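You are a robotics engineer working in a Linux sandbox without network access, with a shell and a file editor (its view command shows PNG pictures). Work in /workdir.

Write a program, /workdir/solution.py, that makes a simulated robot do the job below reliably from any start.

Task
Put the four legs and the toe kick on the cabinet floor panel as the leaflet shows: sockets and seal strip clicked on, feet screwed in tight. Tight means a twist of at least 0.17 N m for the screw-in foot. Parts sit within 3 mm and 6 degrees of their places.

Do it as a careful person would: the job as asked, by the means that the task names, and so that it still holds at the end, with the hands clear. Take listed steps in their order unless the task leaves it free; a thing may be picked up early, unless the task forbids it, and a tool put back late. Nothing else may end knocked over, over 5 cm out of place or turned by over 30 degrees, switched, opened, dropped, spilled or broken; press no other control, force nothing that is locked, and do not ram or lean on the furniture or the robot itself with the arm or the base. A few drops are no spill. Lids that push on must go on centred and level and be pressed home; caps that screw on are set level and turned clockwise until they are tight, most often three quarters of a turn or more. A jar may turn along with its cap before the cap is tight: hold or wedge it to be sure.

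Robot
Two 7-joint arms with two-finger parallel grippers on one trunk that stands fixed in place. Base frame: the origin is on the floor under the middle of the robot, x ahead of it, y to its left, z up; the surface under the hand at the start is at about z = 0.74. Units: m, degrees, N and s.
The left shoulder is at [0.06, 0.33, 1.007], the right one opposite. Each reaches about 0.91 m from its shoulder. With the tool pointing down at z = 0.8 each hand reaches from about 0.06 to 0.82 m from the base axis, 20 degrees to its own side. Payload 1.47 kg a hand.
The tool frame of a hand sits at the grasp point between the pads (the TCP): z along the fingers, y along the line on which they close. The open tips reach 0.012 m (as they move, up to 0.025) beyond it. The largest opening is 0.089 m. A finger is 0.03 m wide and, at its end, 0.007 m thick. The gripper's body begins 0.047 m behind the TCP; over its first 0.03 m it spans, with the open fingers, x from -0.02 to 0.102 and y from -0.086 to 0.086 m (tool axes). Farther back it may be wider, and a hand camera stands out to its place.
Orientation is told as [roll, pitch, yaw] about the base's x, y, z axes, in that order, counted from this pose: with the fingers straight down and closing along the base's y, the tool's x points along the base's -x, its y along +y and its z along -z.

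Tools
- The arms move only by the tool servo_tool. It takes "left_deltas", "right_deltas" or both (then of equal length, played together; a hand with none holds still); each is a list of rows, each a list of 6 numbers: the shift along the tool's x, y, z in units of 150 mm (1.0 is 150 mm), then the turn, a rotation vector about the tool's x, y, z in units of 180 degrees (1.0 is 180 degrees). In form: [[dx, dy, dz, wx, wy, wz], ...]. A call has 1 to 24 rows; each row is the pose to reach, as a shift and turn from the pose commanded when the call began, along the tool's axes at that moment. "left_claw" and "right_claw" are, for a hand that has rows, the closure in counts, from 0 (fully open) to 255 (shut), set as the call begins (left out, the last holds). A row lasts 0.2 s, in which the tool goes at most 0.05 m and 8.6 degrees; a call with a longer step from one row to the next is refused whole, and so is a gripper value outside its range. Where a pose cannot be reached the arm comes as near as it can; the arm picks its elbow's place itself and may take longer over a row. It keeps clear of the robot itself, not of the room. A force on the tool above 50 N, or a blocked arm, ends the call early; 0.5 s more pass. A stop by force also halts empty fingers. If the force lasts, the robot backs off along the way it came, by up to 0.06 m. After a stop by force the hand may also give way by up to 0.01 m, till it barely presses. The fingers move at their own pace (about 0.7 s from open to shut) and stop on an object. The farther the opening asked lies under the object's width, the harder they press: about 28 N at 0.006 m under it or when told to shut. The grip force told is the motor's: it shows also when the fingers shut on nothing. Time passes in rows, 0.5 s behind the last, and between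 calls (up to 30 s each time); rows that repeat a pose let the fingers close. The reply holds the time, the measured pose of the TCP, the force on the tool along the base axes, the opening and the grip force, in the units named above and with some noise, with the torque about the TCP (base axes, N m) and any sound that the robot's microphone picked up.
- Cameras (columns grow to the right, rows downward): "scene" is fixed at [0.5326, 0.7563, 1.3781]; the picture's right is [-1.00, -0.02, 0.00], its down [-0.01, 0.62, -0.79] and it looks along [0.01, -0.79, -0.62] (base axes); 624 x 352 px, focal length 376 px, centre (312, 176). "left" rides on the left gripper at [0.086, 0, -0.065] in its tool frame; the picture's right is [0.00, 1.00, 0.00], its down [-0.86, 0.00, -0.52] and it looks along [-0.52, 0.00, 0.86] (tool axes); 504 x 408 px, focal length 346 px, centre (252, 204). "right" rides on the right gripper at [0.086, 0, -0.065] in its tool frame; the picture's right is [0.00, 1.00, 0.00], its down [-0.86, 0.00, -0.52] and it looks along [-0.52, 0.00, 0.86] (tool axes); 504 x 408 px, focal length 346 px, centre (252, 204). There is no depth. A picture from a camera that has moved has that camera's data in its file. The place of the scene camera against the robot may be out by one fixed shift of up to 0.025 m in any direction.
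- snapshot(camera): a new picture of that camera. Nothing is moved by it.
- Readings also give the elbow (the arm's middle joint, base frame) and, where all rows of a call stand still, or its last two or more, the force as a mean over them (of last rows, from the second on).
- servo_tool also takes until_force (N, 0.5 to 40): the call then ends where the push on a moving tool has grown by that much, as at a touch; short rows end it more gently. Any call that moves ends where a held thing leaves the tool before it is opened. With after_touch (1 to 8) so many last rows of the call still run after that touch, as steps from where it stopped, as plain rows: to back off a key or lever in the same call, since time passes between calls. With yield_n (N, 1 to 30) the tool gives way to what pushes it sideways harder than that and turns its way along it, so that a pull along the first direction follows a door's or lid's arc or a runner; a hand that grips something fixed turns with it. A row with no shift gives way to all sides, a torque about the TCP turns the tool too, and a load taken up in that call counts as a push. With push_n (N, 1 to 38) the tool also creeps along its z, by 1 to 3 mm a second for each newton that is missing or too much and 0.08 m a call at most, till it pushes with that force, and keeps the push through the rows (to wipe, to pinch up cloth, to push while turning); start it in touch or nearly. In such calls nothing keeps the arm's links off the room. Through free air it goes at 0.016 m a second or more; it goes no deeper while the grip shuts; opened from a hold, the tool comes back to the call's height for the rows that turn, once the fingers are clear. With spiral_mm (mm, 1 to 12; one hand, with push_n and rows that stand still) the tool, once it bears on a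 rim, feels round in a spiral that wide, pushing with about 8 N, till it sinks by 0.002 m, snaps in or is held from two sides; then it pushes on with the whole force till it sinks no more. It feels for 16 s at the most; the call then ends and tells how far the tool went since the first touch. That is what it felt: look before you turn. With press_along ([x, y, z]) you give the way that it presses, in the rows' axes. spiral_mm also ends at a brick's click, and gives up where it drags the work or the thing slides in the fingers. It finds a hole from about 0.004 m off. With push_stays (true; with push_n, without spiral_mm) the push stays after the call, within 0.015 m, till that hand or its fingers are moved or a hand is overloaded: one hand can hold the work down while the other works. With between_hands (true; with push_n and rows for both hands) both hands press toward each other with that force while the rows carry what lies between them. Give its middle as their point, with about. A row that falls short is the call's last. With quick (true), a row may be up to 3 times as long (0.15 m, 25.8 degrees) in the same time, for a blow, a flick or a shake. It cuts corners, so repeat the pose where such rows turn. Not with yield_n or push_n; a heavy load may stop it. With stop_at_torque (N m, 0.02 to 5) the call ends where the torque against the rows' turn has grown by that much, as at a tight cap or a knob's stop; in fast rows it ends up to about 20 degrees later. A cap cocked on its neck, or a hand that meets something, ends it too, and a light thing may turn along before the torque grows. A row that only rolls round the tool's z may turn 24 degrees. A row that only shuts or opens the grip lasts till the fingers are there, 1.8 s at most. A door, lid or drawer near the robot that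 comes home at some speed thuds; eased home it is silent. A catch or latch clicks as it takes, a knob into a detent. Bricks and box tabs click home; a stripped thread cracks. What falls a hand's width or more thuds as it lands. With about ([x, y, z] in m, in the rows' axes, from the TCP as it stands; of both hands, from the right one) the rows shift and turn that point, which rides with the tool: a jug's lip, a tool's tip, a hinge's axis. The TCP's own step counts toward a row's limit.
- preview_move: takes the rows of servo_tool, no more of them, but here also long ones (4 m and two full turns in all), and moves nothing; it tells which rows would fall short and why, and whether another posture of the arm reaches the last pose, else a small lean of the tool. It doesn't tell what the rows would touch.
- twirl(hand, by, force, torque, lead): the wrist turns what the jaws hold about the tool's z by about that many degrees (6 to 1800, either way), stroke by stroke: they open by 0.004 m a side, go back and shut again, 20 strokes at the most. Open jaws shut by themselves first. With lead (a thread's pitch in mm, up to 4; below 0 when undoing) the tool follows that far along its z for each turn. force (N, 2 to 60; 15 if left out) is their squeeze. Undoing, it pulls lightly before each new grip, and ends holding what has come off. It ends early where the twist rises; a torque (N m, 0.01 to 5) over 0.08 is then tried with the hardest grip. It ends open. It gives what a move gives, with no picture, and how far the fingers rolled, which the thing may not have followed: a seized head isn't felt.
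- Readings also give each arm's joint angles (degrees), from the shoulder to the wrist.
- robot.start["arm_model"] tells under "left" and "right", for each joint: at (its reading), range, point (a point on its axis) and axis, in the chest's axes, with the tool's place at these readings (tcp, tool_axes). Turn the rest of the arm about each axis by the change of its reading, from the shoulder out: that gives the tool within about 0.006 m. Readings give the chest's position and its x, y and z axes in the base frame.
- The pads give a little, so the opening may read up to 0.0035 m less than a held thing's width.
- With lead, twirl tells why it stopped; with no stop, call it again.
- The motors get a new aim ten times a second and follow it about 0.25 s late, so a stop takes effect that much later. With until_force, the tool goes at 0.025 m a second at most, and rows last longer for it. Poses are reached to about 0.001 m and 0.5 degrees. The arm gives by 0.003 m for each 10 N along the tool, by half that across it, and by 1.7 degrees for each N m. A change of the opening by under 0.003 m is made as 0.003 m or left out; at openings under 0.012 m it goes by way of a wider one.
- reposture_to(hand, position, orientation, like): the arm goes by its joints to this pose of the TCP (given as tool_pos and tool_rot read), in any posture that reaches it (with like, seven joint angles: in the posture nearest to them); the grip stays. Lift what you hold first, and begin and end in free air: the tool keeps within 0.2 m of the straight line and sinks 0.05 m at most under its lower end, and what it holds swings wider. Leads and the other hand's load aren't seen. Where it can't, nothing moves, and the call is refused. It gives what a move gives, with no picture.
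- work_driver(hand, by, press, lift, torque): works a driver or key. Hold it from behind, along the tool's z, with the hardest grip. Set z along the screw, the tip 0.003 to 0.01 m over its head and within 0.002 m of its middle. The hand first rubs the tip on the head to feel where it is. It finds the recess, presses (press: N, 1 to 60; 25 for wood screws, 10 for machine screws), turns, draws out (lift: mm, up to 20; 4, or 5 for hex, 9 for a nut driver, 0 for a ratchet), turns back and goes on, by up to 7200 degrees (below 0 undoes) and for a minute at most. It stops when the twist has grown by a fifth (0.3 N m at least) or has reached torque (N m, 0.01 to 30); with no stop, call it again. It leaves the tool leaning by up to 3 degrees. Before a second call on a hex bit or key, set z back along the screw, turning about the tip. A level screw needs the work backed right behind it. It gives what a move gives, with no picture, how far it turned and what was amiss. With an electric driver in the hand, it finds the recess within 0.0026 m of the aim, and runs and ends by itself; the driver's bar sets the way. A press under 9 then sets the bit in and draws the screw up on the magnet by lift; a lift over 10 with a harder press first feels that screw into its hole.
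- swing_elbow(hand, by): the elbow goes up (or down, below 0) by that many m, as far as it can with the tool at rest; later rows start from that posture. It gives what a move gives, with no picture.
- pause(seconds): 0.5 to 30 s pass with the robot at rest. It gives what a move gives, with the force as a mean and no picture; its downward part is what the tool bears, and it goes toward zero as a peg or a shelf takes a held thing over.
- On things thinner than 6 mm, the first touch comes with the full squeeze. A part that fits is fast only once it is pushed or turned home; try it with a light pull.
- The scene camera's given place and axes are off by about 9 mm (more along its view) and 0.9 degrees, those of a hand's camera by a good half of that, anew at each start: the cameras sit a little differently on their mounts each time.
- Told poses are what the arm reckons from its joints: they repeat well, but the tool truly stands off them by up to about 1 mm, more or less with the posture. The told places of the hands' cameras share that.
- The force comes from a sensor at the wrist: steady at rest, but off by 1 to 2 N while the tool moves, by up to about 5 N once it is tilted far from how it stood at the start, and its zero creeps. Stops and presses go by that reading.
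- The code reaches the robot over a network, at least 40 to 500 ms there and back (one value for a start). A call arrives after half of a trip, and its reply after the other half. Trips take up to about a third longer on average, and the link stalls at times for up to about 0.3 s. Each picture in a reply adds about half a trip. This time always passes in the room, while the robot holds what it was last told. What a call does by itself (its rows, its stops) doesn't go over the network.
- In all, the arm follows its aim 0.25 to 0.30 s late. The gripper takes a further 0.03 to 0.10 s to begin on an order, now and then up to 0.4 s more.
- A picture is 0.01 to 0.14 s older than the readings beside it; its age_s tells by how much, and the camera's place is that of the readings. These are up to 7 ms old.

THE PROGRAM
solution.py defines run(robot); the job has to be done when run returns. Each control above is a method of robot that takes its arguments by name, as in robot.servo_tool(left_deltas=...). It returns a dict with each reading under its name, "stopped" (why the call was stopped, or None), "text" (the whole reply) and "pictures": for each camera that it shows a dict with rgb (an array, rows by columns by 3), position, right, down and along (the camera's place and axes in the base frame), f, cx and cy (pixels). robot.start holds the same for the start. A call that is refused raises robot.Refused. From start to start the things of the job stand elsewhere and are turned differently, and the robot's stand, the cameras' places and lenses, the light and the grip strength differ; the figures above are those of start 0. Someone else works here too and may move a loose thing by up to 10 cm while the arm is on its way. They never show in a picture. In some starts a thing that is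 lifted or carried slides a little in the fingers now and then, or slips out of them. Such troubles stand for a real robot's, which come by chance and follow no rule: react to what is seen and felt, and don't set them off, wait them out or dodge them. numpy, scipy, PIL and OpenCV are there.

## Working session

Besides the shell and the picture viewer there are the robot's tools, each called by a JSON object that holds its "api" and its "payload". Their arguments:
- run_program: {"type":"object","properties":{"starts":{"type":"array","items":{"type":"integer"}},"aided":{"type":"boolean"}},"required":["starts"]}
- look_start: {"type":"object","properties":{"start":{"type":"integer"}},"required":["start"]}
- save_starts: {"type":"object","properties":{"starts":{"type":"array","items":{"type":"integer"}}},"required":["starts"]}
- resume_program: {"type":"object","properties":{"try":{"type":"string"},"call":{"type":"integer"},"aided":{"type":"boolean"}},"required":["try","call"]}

Start 0 reads:
t: 0.0
left_tool_pos: [0.4375, 0.1529, 1.0617]
left_tool_rot: [0.1, 0.0, 0.0]
left_contact_force: [0.0, 0.0, 0.0]
left_ft_torque: [0.0, 0.0, 0.0]
left_grip_width: 0.0888
left_grasp_force: 0.0
left_joint angles: [40.2, -12.4, -13.4, 114.1, -3.0, 78.1, -152.2]
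left_elbow: [0.0578, 0.348, 1.3041]
right_tool_pos: [0.4219, -0.2751, 1.0771]
right_tool_rot: [0.0, 0.0, 0.0]
right_contact_force: [0.0, 0.0, 0.0]
right_ft_torque: [0.0, 0.0, 0.0]
right_grip_width: 0.0888
right_grasp_force: 0.1
right_joint angles: [86.4, -46.5, -51.2, 117.8, -34.5, 94.7, -137.3]
right_elbow: [0.089, -0.5221, 1.2331]
chest position: [-0.0001, 0.0002, 1.0071]
chest axes: [[1.0, 0.0, 0.0], [0.0, 1.0, 0.0], [0.0, 0.0, 1.0]]
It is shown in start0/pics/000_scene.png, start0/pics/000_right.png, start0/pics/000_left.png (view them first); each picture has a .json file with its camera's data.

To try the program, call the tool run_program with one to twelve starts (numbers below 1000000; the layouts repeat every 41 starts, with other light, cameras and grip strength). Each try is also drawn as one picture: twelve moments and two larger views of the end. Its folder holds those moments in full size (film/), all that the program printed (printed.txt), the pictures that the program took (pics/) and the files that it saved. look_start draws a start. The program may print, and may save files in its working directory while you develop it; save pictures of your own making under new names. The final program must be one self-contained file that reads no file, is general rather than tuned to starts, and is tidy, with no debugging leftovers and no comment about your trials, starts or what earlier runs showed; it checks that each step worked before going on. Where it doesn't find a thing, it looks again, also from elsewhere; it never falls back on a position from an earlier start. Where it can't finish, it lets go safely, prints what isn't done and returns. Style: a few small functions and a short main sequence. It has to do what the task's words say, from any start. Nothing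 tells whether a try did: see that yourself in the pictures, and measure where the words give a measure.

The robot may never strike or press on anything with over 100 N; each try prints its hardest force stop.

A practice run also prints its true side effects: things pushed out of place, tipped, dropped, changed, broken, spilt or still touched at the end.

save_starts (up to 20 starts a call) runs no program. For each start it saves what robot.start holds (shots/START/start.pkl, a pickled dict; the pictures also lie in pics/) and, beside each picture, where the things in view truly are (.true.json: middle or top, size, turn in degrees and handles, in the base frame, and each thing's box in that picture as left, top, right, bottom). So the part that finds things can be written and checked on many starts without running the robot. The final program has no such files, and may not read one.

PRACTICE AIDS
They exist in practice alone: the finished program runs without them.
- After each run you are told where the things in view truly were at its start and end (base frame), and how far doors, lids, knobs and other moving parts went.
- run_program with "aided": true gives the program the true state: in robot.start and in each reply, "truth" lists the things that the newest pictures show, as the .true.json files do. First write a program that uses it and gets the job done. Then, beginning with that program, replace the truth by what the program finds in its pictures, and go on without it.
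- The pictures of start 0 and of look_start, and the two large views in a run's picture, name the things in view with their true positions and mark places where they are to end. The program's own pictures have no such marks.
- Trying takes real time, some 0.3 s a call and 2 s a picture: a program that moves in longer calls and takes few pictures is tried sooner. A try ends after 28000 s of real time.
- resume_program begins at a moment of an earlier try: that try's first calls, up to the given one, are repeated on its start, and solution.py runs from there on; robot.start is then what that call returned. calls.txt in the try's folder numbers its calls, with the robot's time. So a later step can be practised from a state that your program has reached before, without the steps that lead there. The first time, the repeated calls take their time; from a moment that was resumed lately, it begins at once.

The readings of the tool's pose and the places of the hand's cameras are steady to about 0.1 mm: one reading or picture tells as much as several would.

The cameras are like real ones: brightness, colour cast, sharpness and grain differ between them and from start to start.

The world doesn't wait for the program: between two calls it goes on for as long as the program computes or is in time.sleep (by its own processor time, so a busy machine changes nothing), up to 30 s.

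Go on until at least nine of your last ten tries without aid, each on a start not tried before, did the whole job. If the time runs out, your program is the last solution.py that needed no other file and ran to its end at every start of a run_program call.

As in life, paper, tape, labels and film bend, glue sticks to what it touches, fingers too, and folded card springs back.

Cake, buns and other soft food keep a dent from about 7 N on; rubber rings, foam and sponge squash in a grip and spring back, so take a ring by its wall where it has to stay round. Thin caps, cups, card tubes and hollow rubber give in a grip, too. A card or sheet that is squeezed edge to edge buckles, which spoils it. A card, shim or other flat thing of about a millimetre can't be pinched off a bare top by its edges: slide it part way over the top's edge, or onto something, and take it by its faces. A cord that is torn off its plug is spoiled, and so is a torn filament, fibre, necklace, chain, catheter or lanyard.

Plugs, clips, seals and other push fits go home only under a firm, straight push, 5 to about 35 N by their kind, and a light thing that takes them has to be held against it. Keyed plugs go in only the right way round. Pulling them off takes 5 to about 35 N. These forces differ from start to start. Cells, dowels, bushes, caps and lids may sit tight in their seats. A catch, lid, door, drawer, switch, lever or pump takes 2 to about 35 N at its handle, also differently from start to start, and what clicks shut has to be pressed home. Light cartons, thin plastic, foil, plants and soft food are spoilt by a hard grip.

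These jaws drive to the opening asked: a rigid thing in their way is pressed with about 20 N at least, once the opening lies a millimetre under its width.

```bash
cd /workdir; ls -laR . | head -50; cat start0/pics/*.json; nproc; free -g; python3 -V
```

```text
.:
total 16
drwxr-xr-x  4 agent agent 4096 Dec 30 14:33 .
drwxr-xr-x 22 root  root  4096 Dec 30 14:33 ..
drwxr-xr-x  2 agent agent 4096 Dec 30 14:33 pics
drwxr-xr-x  3 agent agent 4096 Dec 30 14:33 start0

./pics:
total 8
drwxr-xr-x 2 agent agent 4096 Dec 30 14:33 .
drwxr-xr-x 4 agent agent 4096 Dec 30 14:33 ..

./start0:
total 12
drwxr-xr-x 3 agent agent 4096 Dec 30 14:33 .
drwxr-xr-x 4 agent agent 4096 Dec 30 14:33 ..
drwxr-xr-x 2 agent agent 4096 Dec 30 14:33 pics

./start0/pics:
total 1004
drwxr-xr-x 2 agent agent   4096 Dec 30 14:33 .
drwxr-xr-x 3 agent agent   4096 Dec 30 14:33 ..
-rw-r--r-- 1 agent agent    192 Jan  1  1970 000_left.json
-rw-r--r-- 1 agent agent 280116 Jan  1  1970 000_left.png
-rw-r--r-- 1 agent agent    192 Jan  1  1970 000_right.json
-rw-r--r-- 1 agent agent 343564 Jan  1  1970 000_right.png
-rw-r--r-- 1 agent agent    199 Jan  1  1970 000_scene.json
-rw-r--r-- 1 agent agent 380465 Jan  1  1970 000_scene.png
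{"position": [0.351, 0.1524, 1.1272], "right": [-0.0009, 1.0, -0.0], "down": [0.8564, 0.0008, 0.5164], "along": [0.5164, 0.0004, -0.8564], "f": 345.9, "cx": 252.0, "cy": 204.0, "age_s": 0.025}{"position": [0.3349, -0.2745, 1.1424], "right": [0.0006, 1.0, -0.001], "down": [0.8567, -0.0, 0.516], "along": [0.516, -0.0012, -0.8567], "f": 345.9, "cx": 252.0, "cy": 204.0, "age_s": 0.037}{"position": [0.5326, 0.7563, 1.3781], "right": [-0.9999, -0.0166, 0.0], "down": [-0.0102, 0.6151, -0.7884], "along": [0.0131, -0.7883, -0.6151], "f": 376.4, "cx": 312.0, "cy": 176.0, "age_s": 0.106}2
               total        used        free      shared  buff/cache   available
Mem:               3           0           3           0           0           3
Swap:              0           0           0
Python 3.13.15
```

View /workdir/start0/pics/000_scene.png

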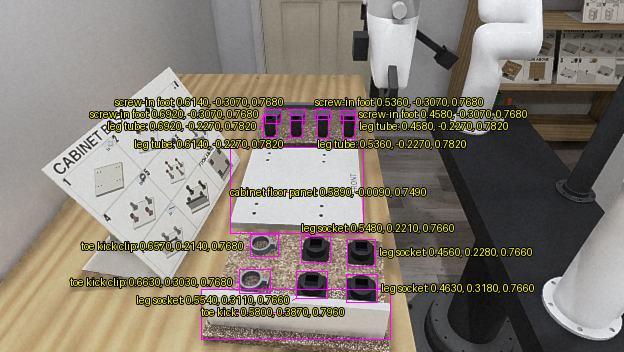

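View /workdir/start0/pics/000_right.png

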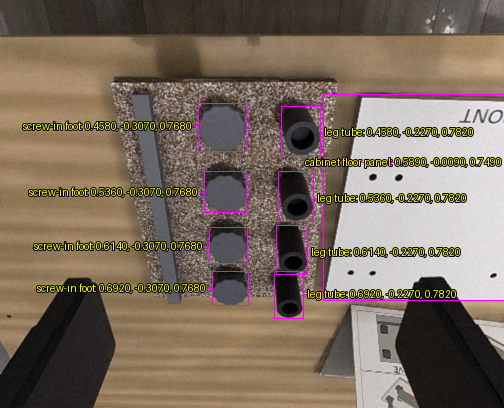

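View /workdir/start0/pics/000_left.png

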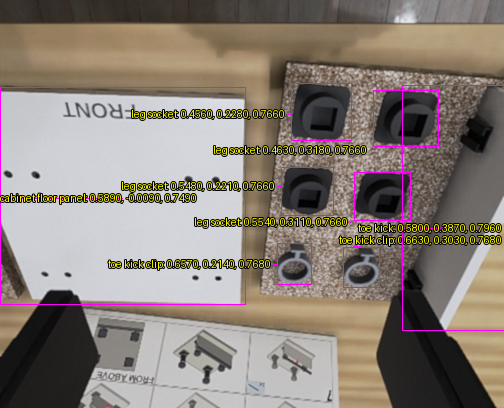

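{"api": "save_starts", "payload": {"starts": [0,1,2,3,4,5,6,7,8,9,10,11,12,13,14,15,16,17,18,19]}}

```text
shots/0: start.pkl, pics/000_scene.true.json, pics/000_right.true.json, pics/000_left.true.json
shots/1: start.pkl, pics/000_scene.true.json, pics/000_right.true.json, pics/000_left.true.json
shots/2: start.pkl, pics/000_scene.true.json, pics/000_right.true.json, pics/000_left.true.json
shots/3: start.pkl, pics/000_scene.true.json, pics/000_right.true.json, pics/000_left.true.json
shots/4: start.pkl, pics/000_scene.true.json, pics/000_right.true.json, pics/000_left.true.json
shots/5: start.pkl, pics/000_scene.true.json, pics/000_right.true.json, pics/000_left.true.json
shots/6: start.pkl, pics/000_scene.true.json, pics/000_right.true.json, pics/000_left.true.json
shots/7: start.pkl, pics/000_scene.true.json, pics/000_right.true.json, pics/000_left.true.json
shots/8: start.pkl, pics/000_scene.true.json, pics/000_right.true.json, pics/000_left.true.json
shots/9: start.pkl, pics/000_scene.true.json, pics/000_right.true.json, pics/000_left.true.json
shots/10: start.pkl, pics/000_scene.true.json, pics/000_right.true.json, pics/000_left.true.json
shots/11: start.pkl, pics/000_scene.true.json, pics/000_right.true.json, pics/000_left.true.json
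shots/12: start.pkl, pics/000_scene.true.json, pics/000_right.true.json, pics/000_left.true.json
shots/13: start.pkl, pics/000_scene.true.json, pics/000_right.true.json, pics/000_left.true.json
shots/14: start.pkl, pics/000_scene.true.json, pics/000_right.true.json, pics/000_left.true.json
shots/15: start.pkl, pics/000_scene.true.json, pics/000_right.true.json, pics/000_left.true.json
shots/16: start.pkl, pics/000_scene.true.json, pics/000_right.true.json, pics/000_left.true.json
shots/17: start.pkl, pics/000_scene.true.json, pics/000_right.true.json, pics/000_left.true.json
shots/18: start.pkl, pics/000_scene.true.json, pics/000_right.true.json, pics/000_left.true.json
shots/19: start.pkl, pics/000_scene.true.json, pics/000_right.true.json, pics/000_left.true.json
```

{"api": "look_start", "payload": {"start": 1}}

```text
t: 0.0
left_tool_pos: [0.4484, 0.1133, 1.0531]
left_tool_rot: [0.0, 0.0, 0.0]
left_contact_force: [0.0, 0.0, 0.0]
left_ft_torque: [0.0, 0.0, 0.0]
left_grip_width: 0.0888
left_grasp_force: 0.1
left_joint angles: [32.1, -6.8, -2.8, 110.2, -0.3, 76.6, -150.6]
left_elbow: [0.076, 0.3229, 1.3042]
right_tool_pos: [0.5061, -0.2079, 0.9807]
right_tool_rot: [0.0, 0.1, 0.0]
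right_contact_force: [0.0, 0.0, 0.0]
right_ft_torque: [0.0, 0.0, 0.0]
right_grip_width: 0.0888
right_grasp_force: 0.2
right_joint angles: [11.9, -1.7, 3.3, 116.6, 0.1, 65.2, -164.8]
right_elbow: [0.1019, -0.318, 1.3011]
chest position: [0.0001, -0.0001, 1.0071]
chest axes: [[1.0, 0.0, 0.0], [0.0, 1.0, 0.0], [0.0, 0.0, 1.0]]
pictures: runs/002_start1/pics/000_scene.png, runs/002_start1/pics/000_right.png, runs/002_start1/pics/000_left.png
```

```bash
cd /workdir; ls -R shots/0; cat shots/0/pics/000_scene.true.json; echo; cat shots/0/pics/000_right.true.json; echo; python3 -c "
import pickle
d=pickle.load(open('shots/0/start.pkl','rb'))
for k,v in d.items():
    if k!='pictures': print(k, v)
print({k:(v if k!='rgb' else v.shape) for k,v in d['pictures']['left'].items()})
"; pip list 2>/dev/null
```

```text
shots/0:
pics
start.pkl

shots/0/pics:
000_left.json
000_left.png
000_left.true.json
000_right.json
000_right.png
000_right.true.json
000_scene.json
000_scene.png
000_scene.true.json
{"time_s": 0.0, "things": [{"name": "cabinet floor panel", "centre": [0.589, -0.009, 0.749], "size": [0.305, 0.3, 0.018], "yaw": -92.0, "tilt": 0, "foot_top_z": [0.74, 0.758], "box": [230, 147, 363, 233]}, {"name": "leg tube", "centre": [0.458, -0.227, 0.782], "size": [0.034, 0.034, 0.074], "yaw": -90.0, "tilt": 0, "foot_top_z": [0.745, 0.819], "box": [343, 115, 355, 138]}, {"name": "leg tube", "centre": [0.536, -0.227, 0.782], "size": [0.034, 0.034, 0.074], "yaw": -90.0, "tilt": 0, "foot_top_z": [0.745, 0.819], "box": [317, 115, 328, 138]}, {"name": "leg tube", "centre": [0.614, -0.227, 0.782], "size": [0.034, 0.034, 0.074], "yaw": -90.0, "tilt": 0, "foot_top_z": [0.745, 0.819], "box": [290, 115, 302, 137]}, {"name": "leg tube", "centre": [0.692, -0.227, 0.782], "size": [0.034, 0.034, 0.074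], "yaw": -90.0, "tilt": 0, "foot_top_z": [0.745, 0.819], "box": [263, 115, 276, 137]}, {"name": "toe kick clip", "centre": [0.663, 0.303, 0.768], "size": [0.044, 0.056, 0.016], "yaw": -94.0, "tilt": 0, "foot_top_z": [0.76, 0.776], "box": [239, 269, 270, 293]}, {"name": "toe kick clip", "centre": [0.657, 0.214, 0.768], "size": [0.044, 0.056, 0.016], "yaw": -94.0, "tilt": 0, "foot_top_z": [0.76, 0.776], "box": [250, 234, 278, 256]}, {"name": "toe kick", "centre": [0.58, 0.387, 0.796], "size": [0.3, 0.022, 0.096], "yaw": 176.0, "tilt": 0, "foot_top_z": [0.748, 0.844], "box": [201, 289, 390, 339]}, {"name": "leg socket", "centre": [0.463, 0.318, 0.766], "size": [0.056, 0.056, 0.035], "yaw": -94.0, "tilt": 0, "foot_top_z": [0.749, 0.784], "box": [346, 274, 377, 302]}, {"name": "screw-in foot", "centre": [0.458, -0.307, 0.768], "size": [0.05, 0.05, 0.046], "yaw": -90.0, "tilt": 0, "foot_top_z": [0.745, 0.791], "box": [340, 110, 355, 120]}, {"name": "leg socket", "centre": [0.456, 0.228, 0.766], "size": [0.056, 0.056, 0.035], "yaw": -94.0, "tilt": 0, "foot_top_z": [0.749, 0.784], "box": [347, 239, 375, 266]}, {"name": "screw-in foot", "centre": [0.536, -0.307, 0.768], "size": [0.05, 0.05, 0.046], "yaw": -90.0, "tilt": 0, "foot_top_z": [0.745, 0.791], "box": [315, 109, 330, 119]}, {"name": "leg socket", "centre": [0.554, 0.311, 0.766], "size": [0.056, 0.056, 0.035], "yaw": -94.0, "tilt": 0, "foot_top_z": [0.749, 0.784], "box": [296, 271, 327, 298]}, {"name": "screw-in foot", "centre": [0.614, -0.307, 0.768], "size": [0.05, 0.05, 0.046], "yaw": -90.0, "tilt": 0, "foot_top_z": [0.745, 0.791], "box": [290, 109, 305, 120]}, {"name": "leg socket", "centre": [0.548, 0.221, 0.766], "size": [0.056, 0.056, 0.035], "yaw": -94.0, "tilt": 0, "foot_top_z": [0.749, 0.784], "box": [301, 236,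 330, 262]}, {"name": "screw-in foot", "centre": [0.692, -0.307, 0.768], "size": [0.05, 0.05, 0.046], "yaw": -90.0, "tilt": 0, "foot_top_z": [0.745, 0.791], "box": [265, 109, 281, 123]}]}
{"time_s": 0.0, "things": [{"name": "cabinet floor panel", "centre": [0.589, -0.009, 0.749], "size": [0.305, 0.3, 0.018], "yaw": -92.0, "tilt": 0, "foot_top_z": [0.74, 0.758], "box": [323, 94, 504, 300]}, {"name": "leg tube", "centre": [0.458, -0.227, 0.782], "size": [0.034, 0.034, 0.074], "yaw": -90.0, "tilt": 0, "foot_top_z": [0.745, 0.819], "box": [281, 106, 320, 155]}, {"name": "leg tube", "centre": [0.536, -0.227, 0.782], "size": [0.034, 0.034, 0.074], "yaw": -90.0, "tilt": 0, "foot_top_z": [0.745, 0.819], "box": [278, 171, 313, 221]}, {"name": "leg tube", "centre": [0.614, -0.227, 0.782], "size": [0.034, 0.034, 0.074], "yaw": -90.0, "tilt": 0, "foot_top_z": [0.745, 0.819], "box": [276, 225, 307, 274]}, {"name": "leg tube", "centre": [0.692, -0.227, 0.782], "size": [0.034, 0.034, 0.074], "yaw": -90.0, "tilt": 0, "foot_top_z": [0.745, 0.819], "box": [274, 271, 303, 318]}, {"name": "toe kick clip", "centre": [0.663, 0.303, 0.768], "size": [0.044, 0.056, 0.016], "yaw": -94.0, "tilt": 0, "foot_top_z": [0.76, 0.776]}, {"name": "toe kick clip", "centre": [0.657, 0.214, 0.768], "size": [0.044, 0.056, 0.016], "yaw": -94.0, "tilt": 0, "foot_top_z": [0.76, 0.776]}, {"name": "toe kick", "centre": [0.58, 0.387, 0.796], "size": [0.3, 0.022, 0.096], "yaw": 176.0, "tilt": 0, "foot_top_z": [0.748, 0.844]}, {"name": "leg socket", "centre": [0.463, 0.318, 0.766], "size": [0.056, 0.056, 0.035], "yaw": -94.0, "tilt": 0, "foot_top_z": [0.749, 0.784]}, {"name": "screw-in foot", "centre": [0.458, -0.307, 0.768], "size": [0.05, 0.05, 0.046], "yaw": -90.0, "tilt": 0, "foot_top_z": [0.745, 0.791], "box": [198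, 103, 246, 151]}, {"name": "leg socket", "centre": [0.456, 0.228, 0.766], "size": [0.056, 0.056, 0.035], "yaw": -94.0, "tilt": 0, "foot_top_z": [0.749, 0.784]}, {"name": "screw-in foot", "centre": [0.536, -0.307, 0.768], "size": [0.05, 0.05, 0.046], "yaw": -90.0, "tilt": 0, "foot_top_z": [0.745, 0.791], "box": [204, 171, 246, 212]}, {"name": "leg socket", "centre": [0.554, 0.311, 0.766], "size": [0.056, 0.056, 0.035], "yaw": -94.0, "tilt": 0, "foot_top_z": [0.749, 0.784]}, {"name": "screw-in foot", "centre": [0.614, -0.307, 0.768], "size": [0.05, 0.05, 0.046], "yaw": -90.0, "tilt": 0, "foot_top_z": [0.745, 0.791], "box": [209, 227, 247, 263]}, {"name": "leg socket", "centre": [0.548, 0.221, 0.766], "size": [0.056, 0.056, 0.035], "yaw": -94.0, "tilt": 0, "foot_top_z": [0.749, 0.784]}, {"name": "screw-in foot", "centre": [0.692, -0.307, 0.768], "size": [0.05, 0.05, 0.046], "yaw": -90.0, "tilt": 0, "foot_top_z": [0.745, 0.791], "box": [212, 271, 248, 305]}]}
stopped None
text t: 0.0
left_tool_pos: [0.4375, 0.1529, 1.0617]
left_tool_rot: [0.1, 0.0, 0.0]
left_contact_force: [0.0, 0.0, 0.0]
left_ft_torque: [0.0, 0.0, 0.0]
left_grip_width: 0.0888
left_grasp_force: 0.0
left_joint angles: [40.2, -12.4, -13.4, 114.1, -3.0, 78.1, -152.2]
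left_elbow: [0.0578, 0.348, 1.3041]
right_tool_pos: [0.4219, -0.2751, 1.0771]
right_tool_rot: [0.0, 0.0, 0.0]
right_contact_force: [0.0, 0.0, 0.0]
right_ft_torque: [0.0, 0.0, 0.0]
right_grip_width: 0.0888
right_grasp_force: 0.1
right_joint angles: [86.4, -46.5, -51.2, 117.8, -34.5, 94.7, -137.3]
right_elbow: [0.089, -0.5221, 1.2331]
chest position: [-0.0001, 0.0002, 1.0071]
chest axes: [[1.0, 0.0, 0.0], [0.0, 1.0, 0.0], [0.0, 0.0, 1.0]]
t 0.0
left_tool_pos [0.4375, 0.1529, 1.0617]
left_tool_rot [0.1, 0.0, 0.0]
left_contact_force [0.0, 0.0, 0.0]
left_ft_torque [0.0, 0.0, 0.0]
left_grip_width 0.0888
left_grasp_force 0.0
left_joint angles [40.2, -12.4, -13.4, 114.1, -3.0, 78.1, -152.2]
left_elbow [0.0578, 0.348, 1.3041]
right_tool_pos [0.4219, -0.2751, 1.0771]
right_tool_rot [0.0, 0.0, 0.0]
right_contact_force [0.0, 0.0, 0.0]
right_ft_torque [0.0, 0.0, 0.0]
right_grip_width 0.0888
right_grasp_force 0.1
right_joint angles [86.4, -46.5, -51.2, 117.8, -34.5, 94.7, -137.3]
right_elbow [0.089, -0.5221, 1.2331]
chest position [-0.0001, 0.0002, 1.0071]
chest axes [[1.0, 0.0, 0.0], [0.0, 1.0, 0.0], [0.0, 0.0, 1.0]]
arm_model {'left': {'at': [40.17, -12.45, -13.36, 114.14, -2.98, 78.05, -152.22], 'range': [[-175.0, 175.0], [-116.0, 118.0], [-175.0, 175.0], [-3.0, 181.0], [-175.0, 175.0], [-95.0, 178.0], [-175.0, 175.0]], 'point': [[0.06, 0.33, 0.0], [0.06, 0.33, 0.0], [0.0117, 0.3707, 0.2861], [0.0577, 0.3478, 0.2971], [0.3703, 0.188, 0.3016], [0.3703, 0.188, 0.3016], [0.4376, 0.1528, 0.2045]], 'axis': [[0.0, 0.0, -1.0], [0.645, 0.7641, 0.0], [0.1647, -0.139, -0.9765], [0.4552, 0.889, -0.0498], [-0.8659, 0.455, 0.2081], [0.4654, 0.8851, 0.0011], [0.0005, -0.0015, 1.0]], 'slides': [False, False, False, False, False, False, False], 'tcp': [0.4375, 0.153, 0.0547], 'tool_axes': [[-1.0,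 -0.0009, 0.0005], [-0.0009, 1.0, 0.0015], [-0.0005, 0.0015, -1.0]]}, 'right': {'at': [86.45, -46.49, -51.23, 117.77, -34.53, 94.67, -137.32], 'range': [[-175.0, 175.0], [-116.0, 118.0], [-175.0, 175.0], [-3.0, 181.0], [-175.0, 175.0], [-95.0, 178.0], [-175.0, 175.0]], 'point': [[0.06, -0.33, 0.0], [0.06, -0.33, 0.0], [0.0468, -0.5421, 0.2017], [0.0891, -0.5221, 0.2256], [0.3661, -0.3266, 0.317], [0.3661, -0.3266, 0.317], [0.422, -0.2751, 0.2199]], 'axis': [[0.0, 0.0, 1.0], [-0.9981, 0.0619, 0.0], [-0.0449, -0.7239, 0.6884], [-0.5918, 0.5745, 0.5655], [0.7331, 0.6753, 0.0812], [-0.6776, 0.7355, 0.0006], [-0.0006, 0.0003, -1.0]], 'slides': [False, False, False, False, False, False, False], 'tcp': [0.4219, -0.2751, 0.0701], 'tool_axes': [[-1.0, 0.0004, 0.0006], [0.0004, 1.0, 0.0003], [-0.0006, 0.0003, -1.0]]}}
{'position': array([0.351 , 0.1524, 1.1272]), 'right': array([-9.e-04,  1.e+00, -0.e+00]), 'down': array([8.564e-01, 8.000e-04, 5.164e-01]), 'along': array([ 5.164e-01,  4.000e-04, -8.564e-01]), 'f': 345.9, 'cx': 252.0, 'cy': 204.0, 'age_s': 0.025, 'rgb': (408, 504, 3)}
```

View /workdir/runs/002_start1/pics/000_scene.png

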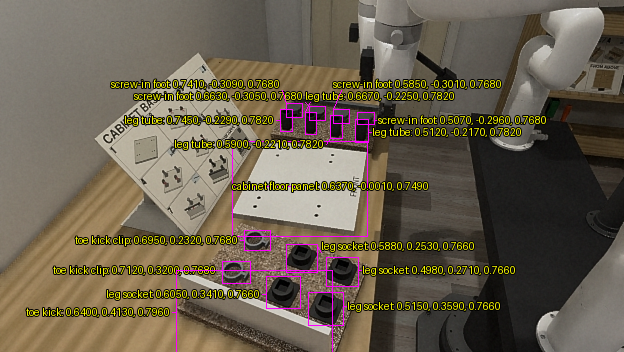

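{"api": "save_starts", "payload": {"starts": [20,21,22,23,24,25,26,27,28,29]}}

```text
shots/20: start.pkl, pics/000_scene.true.json, pics/000_right.true.json, pics/000_left.true.json
shots/21: start.pkl, pics/000_scene.true.json, pics/000_right.true.json, pics/000_left.true.json
shots/22: start.pkl, pics/000_scene.true.json, pics/000_right.true.json, pics/000_left.true.json
shots/23: start.pkl, pics/000_scene.true.json, pics/000_right.true.json, pics/000_left.true.json
shots/24: start.pkl, pics/000_scene.true.json, pics/000_right.true.json, pics/000_left.true.json
shots/25: start.pkl, pics/000_scene.true.json, pics/000_right.true.json, pics/000_left.true.json
shots/26: start.pkl, pics/000_scene.true.json, pics/000_right.true.json, pics/000_left.true.json
shots/27: start.pkl, pics/000_scene.true.json, pics/000_right.true.json, pics/000_left.true.json
shots/28: start.pkl, pics/000_scene.true.json, pics/000_right.true.json, pics/000_left.true.json
shots/29: start.pkl, pics/000_scene.true.json, pics/000_right.true.json, pics/000_left.true.json
```

```bash
cd /workdir; mkdir -p dev; cat > dev/mont.py <<'E'
import pickle, numpy as np, sys
from PIL import Image
ims=[pickle.load(open(f'shots/{i}/start.pkl','rb'))['pictures']['scene']['rgb'] for i in range(12)]
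M=np.vstack([np.hstack(ims[r*3:r*3+3]) for r in range(4)])
Image.fromarray(M).save('dev/m.png')
E
python3 dev/mont.py; python3 - <<'E'
import json,pickle
for i in range(20):
    t=json.load(open(f'/workdir/shots/{i}/pics/000_scene.true.json'))['things']
    d=pickle.load(open(f'/workdir/shots/{i}/start.pkl','rb'))
    print(i, d['left_tool_pos'], d['right_tool_pos'], d['pictures']['scene']['position'], d['pictures']['left']['f'], d['pictures']['left']['rgb'].shape)
    seen=set()
    for x in t:
        if x['name'] in seen: continue
        seen.add(x['name'])
        print('   ',x['name'],x['centre'],x['size'],x['yaw'],x['foot_top_z'], sum(1 for y in t if y['name']==x['name']))
E
```

```text
0 [0.4375, 0.1529, 1.0617] [0.4219, -0.2751, 1.0771] [0.5326 0.7563 1.3781] 345.9 (408, 504, 3)
    cabinet floor panel [0.589, -0.009, 0.749] [0.305, 0.3, 0.018] -92.0 [0.74, 0.758] 1
    leg tube [0.458, -0.227, 0.782] [0.034, 0.034, 0.074] -90.0 [0.745, 0.819] 4
    toe kick clip [0.663, 0.303, 0.768] [0.044, 0.056, 0.016] -94.0 [0.76, 0.776] 2
    toe kick [0.58, 0.387, 0.796] [0.3, 0.022, 0.096] 176.0 [0.748, 0.844] 1
    leg socket [0.463, 0.318, 0.766] [0.056, 0.056, 0.035] -94.0 [0.749, 0.784] 4
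    screw-in foot [0.458, -0.307, 0.768] [0.05, 0.05, 0.046] -90.0 [0.745, 0.791] 4
1 [0.4484, 0.1133, 1.0531] [0.5061, -0.2079, 0.9807] [0.4457 0.765  1.4411] 345.9 (408, 504, 3)
    cabinet floor panel [0.637, -0.001, 0.749] [0.305, 0.3, 0.018] -90.0 [0.74, 0.758] 1
    leg tube [0.512, -0.217, 0.782] [0.034, 0.034, 0.074] -93.0 [0.745, 0.819] 4
    toe kick clip [0.712, 0.32, 0.768] [0.044, 0.056, 0.016] -101.0 [0.76, 0.776] 2
    toe kick [0.64, 0.413, 0.796] [0.3, 0.022, 0.096] 169.0 [0.748, 0.844] 1
    leg socket [0.515, 0.359, 0.766] [0.056, 0.056, 0.035] -101.0 [0.749, 0.784] 4
    screw-in foot [0.507, -0.296, 0.768] [0.05, 0.05, 0.046] -93.0 [0.745, 0.791] 4
2 [0.4025, 0.2278, 1.0509] [0.4267, -0.1786, 1.002] [0.2595 0.8161 1.4115] 345.9 (408, 504, 3)
    cabinet floor panel [0.54, 0.065, 0.749] [0.305, 0.3, 0.018] -89.0 [0.74, 0.758] 1
    leg tube [0.408, -0.177, 0.782] [0.034, 0.034, 0.074] -90.0 [0.745, 0.819] 4
    toe kick clip [0.607, 0.387, 0.768] [0.044, 0.056, 0.016] -97.0 [0.76, 0.776] 2
    toe kick [0.528, 0.474, 0.796] [0.3, 0.022, 0.096] 173.0 [0.748, 0.844] 1
    leg socket [0.407, 0.411, 0.766] [0.056, 0.056, 0.035] -97.0 [0.749, 0.784] 4
    screw-in foot [0.408, -0.257, 0.768] [0.05, 0.05, 0.046] -90.0 [0.745, 0.791] 4
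3 [0.3754, 0.1118, 1.0873] [0.3982, -0.2351, 1.0359] [0.0817 0.6945 1.414 ] 345.9 (408, 504, 3)
    cabinet floor panel [0.422, -0.003, 0.749] [0.305, 0.3, 0.018] -93.0 [0.74, 0.758] 1
    leg tube [0.304, -0.238, 0.782] [0.034, 0.034, 0.074] -89.0 [0.745, 0.819] 4
    toe kick clip [0.488, 0.33, 0.768] [0.044, 0.056, 0.016] -90.0 [0.76, 0.776] 2
    toe kick [0.398, 0.407, 0.796] [0.3, 0.022, 0.096] -180.0 [0.748, 0.844] 1
    leg socket [0.287, 0.329, 0.766] [0.056, 0.056, 0.035] -90.0 [0.749, 0.784] 4
    screw-in foot [0.306, -0.318, 0.768] [0.05, 0.05, 0.046] -89.0 [0.745, 0.791] 4
4 [0.4576, 0.0693, 1.0118] [0.4123, -0.2106, 1.09] [0.4784 0.7207 1.4271] 345.9 (408, 504, 3)
    cabinet floor panel [0.511, -0.059, 0.749] [0.305, 0.3, 0.018] -91.0 [0.74, 0.758] 1
    leg tube [0.408, -0.277, 0.782] [0.034, 0.034, 0.074] -90.0 [0.745, 0.819] 4
    toe kick clip [0.619, 0.309, 0.768] [0.044, 0.056, 0.016] -84.0 [0.76, 0.776] 2
    toe kick [0.522, 0.376, 0.796] [0.3, 0.022, 0.096] -174.0 [0.748, 0.844] 1
    leg socket [0.42, 0.286, 0.766] [0.056, 0.056, 0.035] -84.0 [0.749, 0.784] 4
    screw-in foot [0.408, -0.357, 0.768] [0.05, 0.05, 0.046] -90.0 [0.745, 0.791] 4
5 [0.3713, 0.1225, 1.0854] [0.5926, -0.2486, 0.982] [ 0.3036 -0.7104  1.8978] 345.9 (408, 504, 3)
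    cabinet floor panel [0.582, 0.004, 0.749] [0.305, 0.3, 0.018] -89.0 [0.74, 0.758] 1
    leg tube [0.537, -0.214, 0.782] [0.034, 0.034, 0.074] -91.0 [0.745, 0.819] 3
    toe kick clip [0.66, 0.306, 0.768] [0.044, 0.056, 0.016] -90.0 [0.76, 0.776] 2
    toe kick [0.571, 0.382, 0.796] [0.3, 0.022, 0.096] -180.0 [0.748, 0.844] 1
    leg socket [0.459, 0.304, 0.766] [0.056, 0.056, 0.035] -90.0 [0.749, 0.784] 4
    screw-in foot [0.457, -0.293, 0.768] [0.05, 0.05, 0.046] -91.0 [0.745, 0.791] 4
    seal strip [0.573, -0.378, 0.774] [0.3, 0.018, 0.013] -1.0 [0.768, 0.781] 1
6 [0.4365, 0.153, 0.998] [0.4113, -0.2133, 1.0507] [0.3418 0.5952 1.5498] 345.9 (408, 504, 3)
    cabinet floor panel [0.62, 0.0, 0.749] [0.305, 0.3, 0.018] -90.0 [0.74, 0.758] 1
    leg tube [0.513, -0.218, 0.782] [0.034, 0.034, 0.074] -92.0 [0.745, 0.819] 4
    toe kick clip [0.705, 0.33, 0.768] [0.044, 0.056, 0.016] -83.0 [0.76, 0.776] 2
    toe kick [0.608, 0.395, 0.796] [0.3, 0.022, 0.096] -173.0 [0.748, 0.844] 1
    leg socket [0.506, 0.305, 0.766] [0.056, 0.056, 0.035] -83.0 [0.749, 0.784] 4
    screw-in foot [0.51, -0.298, 0.768] [0.05, 0.05, 0.046] -92.0 [0.745, 0.791] 4
7 [0.4314, 0.1673, 1.0003] [0.43, -0.1711, 1.022] [-0.1058  0.7035  2.2626] 345.9 (408, 504, 3)
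    cabinet floor panel [0.636, 0.005, 0.749] [0.305, 0.3, 0.018] -90.0 [0.74, 0.758] 1
    leg tube [0.507, -0.246, 0.782] [0.034, 0.034, 0.074] -90.0 [0.745, 0.819] 4
    toe kick clip [0.71, 0.338, 0.768] [0.044, 0.056, 0.016] -91.0 [0.76, 0.776] 2
    toe kick [0.623, 0.417, 0.796] [0.3, 0.022, 0.096] 179.0 [0.748, 0.844] 1
    leg socket [0.509, 0.343, 0.766] [0.056, 0.056, 0.035] -91.0 [0.749, 0.784] 4
    screw-in foot [0.507, -0.326, 0.768] [0.05, 0.05, 0.046] -90.0 [0.745, 0.791] 4
8 [0.4319, 0.166, 0.9971] [0.4123, -0.2095, 1.0552] [ 0.3813 -0.6017  1.563 ] 345.9 (408, 504, 3)
    cabinet floor panel [0.615, 0.002, 0.749] [0.305, 0.3, 0.018] -94.0 [0.74, 0.758] 1
    leg tube [0.508, -0.227, 0.782] [0.034, 0.034, 0.074] -90.0 [0.745, 0.819] 4
    toe kick clip [0.706, 0.337, 0.768] [0.044, 0.056, 0.016] -85.0 [0.76, 0.776] 2
    toe kick [0.611, 0.406, 0.796] [0.3, 0.022, 0.096] -175.0 [0.748, 0.844] 1
    leg socket [0.506, 0.32, 0.766] [0.056, 0.056, 0.035] -85.0 [0.749, 0.784] 4
    screw-in foot [0.508, -0.307, 0.768] [0.05, 0.05, 0.046] -90.0 [0.745, 0.791] 4
9 [0.413, 0.2089, 1.0392] [0.4398, -0.1449, 1.0054] [0.3463 0.3782 1.7357] 345.9 (408, 504, 3)
    cabinet floor panel [0.583, 0.038, 0.749] [0.305, 0.3, 0.018] -91.0 [0.74, 0.758] 1
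    leg tube [0.457, -0.198, 0.782] [0.034, 0.034, 0.074] -87.0 [0.745, 0.819] 4
    toe kick clip [0.647, 0.378, 0.768] [0.044, 0.056, 0.016] -93.0 [0.76, 0.776] 2
    toe kick [0.562, 0.46, 0.796] [0.3, 0.022, 0.096] 177.0 [0.748, 0.844] 1
    leg socket [0.446, 0.389, 0.766] [0.056, 0.056, 0.035] -93.0 [0.749, 0.784] 4
    screw-in foot [0.461, -0.278, 0.768] [0.05, 0.05, 0.046] -87.0 [0.745, 0.791] 4
10 [0.4578, 0.0698, 0.996] [0.4061, -0.2235, 1.0384] [0.0876 1.2409 1.8922] 345.9 (408, 504, 3)
    cabinet floor panel [0.561, -0.052, 0.749] [0.305, 0.3, 0.018] -92.0 [0.74, 0.758] 1
    leg tube [0.458, -0.277, 0.782] [0.034, 0.034, 0.074] -90.0 [0.745, 0.819] 4
    toe kick clip [0.648, 0.282, 0.768] [0.044, 0.056, 0.016] -94.0 [0.76, 0.776] 2
    toe kick [0.565, 0.364, 0.796] [0.3, 0.022, 0.096] 176.0 [0.748, 0.844] 1
    leg socket [0.448, 0.295, 0.766] [0.056, 0.056, 0.035] -94.0 [0.749, 0.784] 4
    screw-in foot [0.458, -0.357, 0.768] [0.05, 0.05, 0.046] -90.0 [0.745, 0.791] 4
11 [0.3791, 0.0983, 1.0648] [0.5689, -0.226, 0.9927] [0.1435 0.6213 1.4027] 345.9 (408, 504, 3)
    cabinet floor panel [0.615, 0.007, 0.749] [0.305, 0.3, 0.018] -91.0 [0.74, 0.758] 1
    leg tube [0.508, -0.227, 0.782] [0.034, 0.034, 0.074] -90.0 [0.745, 0.819] 4
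    toe kick clip [0.696, 0.336, 0.768] [0.044, 0.056, 0.016] -88.0 [0.76, 0.776] 2
    toe kick [0.605, 0.41, 0.796] [0.3, 0.022, 0.096] -178.0 [0.748, 0.844] 1
    leg socket [0.496, 0.33, 0.766] [0.056, 0.056, 0.035] -88.0 [0.749, 0.784] 4
    screw-in foot [0.508, -0.307, 0.768] [0.05, 0.05, 0.046] -90.0 [0.745, 0.791] 4
12 [0.4403, 0.1409, 1.0608] [0.4813, -0.2313, 1.0069] [0.3283 0.7786 1.4269] 345.9 (408, 504, 3)
    cabinet floor panel [0.507, 0.044, 0.749] [0.305, 0.3, 0.018] -91.0 [0.74, 0.758] 1
    leg tube [0.408, -0.177, 0.782] [0.034, 0.034, 0.074] -90.0 [0.745, 0.819] 4
    toe kick clip [0.599, 0.356, 0.768] [0.044, 0.056, 0.016] -95.0 [0.76, 0.776] 2
    toe kick [0.516, 0.44, 0.796] [0.3, 0.022, 0.096] 175.0 [0.748, 0.844] 1
    leg socket [0.399, 0.372, 0.766] [0.056, 0.056, 0.035] -95.0 [0.749, 0.784] 4
    screw-in foot [0.408, -0.257, 0.768] [0.05, 0.05, 0.046] -90.0 [0.745, 0.791] 4
13 [0.4009, 0.2307, 1.077] [0.4413, -0.1402, 1.0622] [0.2752 1.1433 1.58  ] 345.9 (408, 504, 3)
    cabinet floor panel [0.612, 0.117, 0.749] [0.305, 0.3, 0.018] -97.0 [0.74, 0.758] 1
    leg tube [0.508, -0.127, 0.782] [0.034, 0.034, 0.074] -90.0 [0.745, 0.819] 4
    toe kick clip [0.702, 0.435, 0.768] [0.044, 0.056, 0.016] -92.0 [0.76, 0.776] 2
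    toe kick [0.615, 0.515, 0.796] [0.3, 0.022, 0.096] 178.0 [0.748, 0.844] 1
    leg socket [0.501, 0.442, 0.766] [0.056, 0.056, 0.035] -92.0 [0.749, 0.784] 4
    screw-in foot [0.508, -0.207, 0.768] [0.05, 0.05, 0.046] -90.0 [0.745, 0.791] 4
14 [0.4105, 0.214, 1.0247] [0.4425, -0.135, 0.9878] [ 0.0392 -0.8546  2.1924] 345.9 (408, 504, 3)
    cabinet floor panel [0.548, 0.048, 0.749] [0.305, 0.3, 0.018] -89.0 [0.74, 0.758] 1
    leg tube [0.458, -0.177, 0.782] [0.034, 0.034, 0.074] -90.0 [0.745, 0.819] 4
    toe kick clip [0.663, 0.363, 0.768] [0.044, 0.056, 0.016] -89.0 [0.76, 0.776] 2
    toe kick [0.572, 0.438, 0.796] [0.3, 0.022, 0.096] -179.0 [0.748, 0.844] 1
    leg socket [0.393, 0.374, 0.757] [0.056, 0.056, 0.035] -90.0 [0.729, 0.786] 4
    screw-in foot [0.458, -0.257, 0.768] [0.05, 0.05, 0.046] -90.0 [0.745, 0.791] 4
15 [0.3815, 0.0892, 1.0801] [0.5739, -0.2806, 1.0118] [0.2555 0.7167 1.3699] 345.9 (408, 504, 3)
    cabinet floor panel [0.511, -0.04, 0.749] [0.305, 0.3, 0.018] -84.0 [0.74, 0.758] 1
    leg tube [0.408, -0.277, 0.782] [0.034, 0.034, 0.074] -90.0 [0.745, 0.819] 4
    toe kick clip [0.617, 0.288, 0.768] [0.044, 0.056, 0.016] -94.0 [0.76, 0.776] 2
    toe kick [0.534, 0.372, 0.796] [0.3, 0.022, 0.096] 176.0 [0.748, 0.844] 1
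    leg socket [0.417, 0.304, 0.766] [0.056, 0.056, 0.035] -94.0 [0.749, 0.784] 4
    screw-in foot [0.408, -0.357, 0.768] [0.05, 0.05, 0.046] -90.0 [0.745, 0.791] 4
16 [0.4246, 0.1854, 1.0262] [0.4373, -0.1506, 1.0031] [-0.0632  1.3593  1.8376] 345.9 (408, 504, 3)
    cabinet floor panel [0.561, 0.112, 0.749] [0.305, 0.3, 0.018] 0.0 [0.74, 0.758] 1
    leg tube [0.457, -0.133, 0.782] [0.034, 0.034, 0.074] -90.0 [0.745, 0.819] 4
    toe kick clip [0.666, 0.426, 0.768] [0.044, 0.056, 0.016] -92.0 [0.76, 0.776] 2
    toe kick [0.58, 0.506, 0.796] [0.3, 0.022, 0.096] 178.0 [0.748, 0.844] 1
    leg socket [0.466, 0.433, 0.766] [0.056, 0.056, 0.035] -92.0 [0.749, 0.784] 4
    screw-in foot [0.457, -0.213, 0.768] [0.05, 0.05, 0.046] -90.0 [0.745, 0.791] 4
17 [0.4823, 0.23, 0.995] [0.4385, -0.1478, 1.0019] [0.0926 0.0206 1.7819] 345.9 (408, 504, 3)
    cabinet floor panel [0.46, 0.049, 0.749] [0.305, 0.3, 0.018] -94.0 [0.74, 0.758] 1
    leg tube [0.364, -0.186, 0.782] [0.034, 0.034, 0.074] -93.0 [0.745, 0.819] 4
    toe kick clip [0.571, 0.368, 0.768] [0.044, 0.056, 0.016] -96.0 [0.76, 0.776] 2
    toe kick [0.49, 0.454, 0.796] [0.3, 0.022, 0.096] 174.0 [0.748, 0.844] 1
    leg socket [0.371, 0.389, 0.766] [0.056, 0.056, 0.035] -96.0 [0.749, 0.784] 4
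    screw-in foot [0.36, -0.266, 0.768] [0.05, 0.05, 0.046] -93.0 [0.745, 0.791] 4
18 [0.4398, 0.1441, 0.9997] [0.5068, -0.2585, 0.9914] [-0.3259  0.8327  2.1087] 345.9 (408, 504, 3)
    cabinet floor panel [0.507, -0.007, 0.749] [0.305, 0.3, 0.018] -90.0 [0.74, 0.758] 1
    leg tube [0.408, -0.227, 0.782] [0.034, 0.034, 0.074] -90.0 [0.745, 0.819] 4
    toe kick clip [0.616, 0.338, 0.768] [0.044, 0.056, 0.016] -90.0 [0.76, 0.776] 2
    toe kick [0.528, 0.416, 0.796] [0.3, 0.022, 0.096] 180.0 [0.748, 0.844] 1
    leg socket [0.415, 0.339, 0.766] [0.056, 0.056, 0.035] -90.0 [0.749, 0.784] 4
    screw-in foot [0.408, -0.307, 0.768] [0.05, 0.05, 0.046] -90.0 [0.745, 0.791] 4
19 [0.3845, 0.2575, 1.0705] [0.3731, -0.1195, 1.0736] [ 0.4183 -0.6352  1.4178] 345.9 (408, 504, 3)
    cabinet floor panel [0.578, 0.108, 0.749] [0.305, 0.3, 0.018] -87.0 [0.74, 0.758] 1
    leg tube [0.458, -0.127, 0.782] [0.034, 0.034, 0.074] -90.0 [0.745, 0.819] 4
    toe kick clip [0.674, 0.445, 0.768] [0.044, 0.056, 0.016] -88.0 [0.76, 0.776] 2
    toe kick [0.582, 0.519, 0.796] [0.3, 0.022, 0.096] -178.0 [0.748, 0.844] 1
    leg socket [0.473, 0.438, 0.766] [0.056, 0.056, 0.035] -88.0 [0.749, 0.784] 4
    screw-in foot [0.458, -0.207, 0.768] [0.05, 0.05, 0.046] -90.0 [0.745, 0.791] 4
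```

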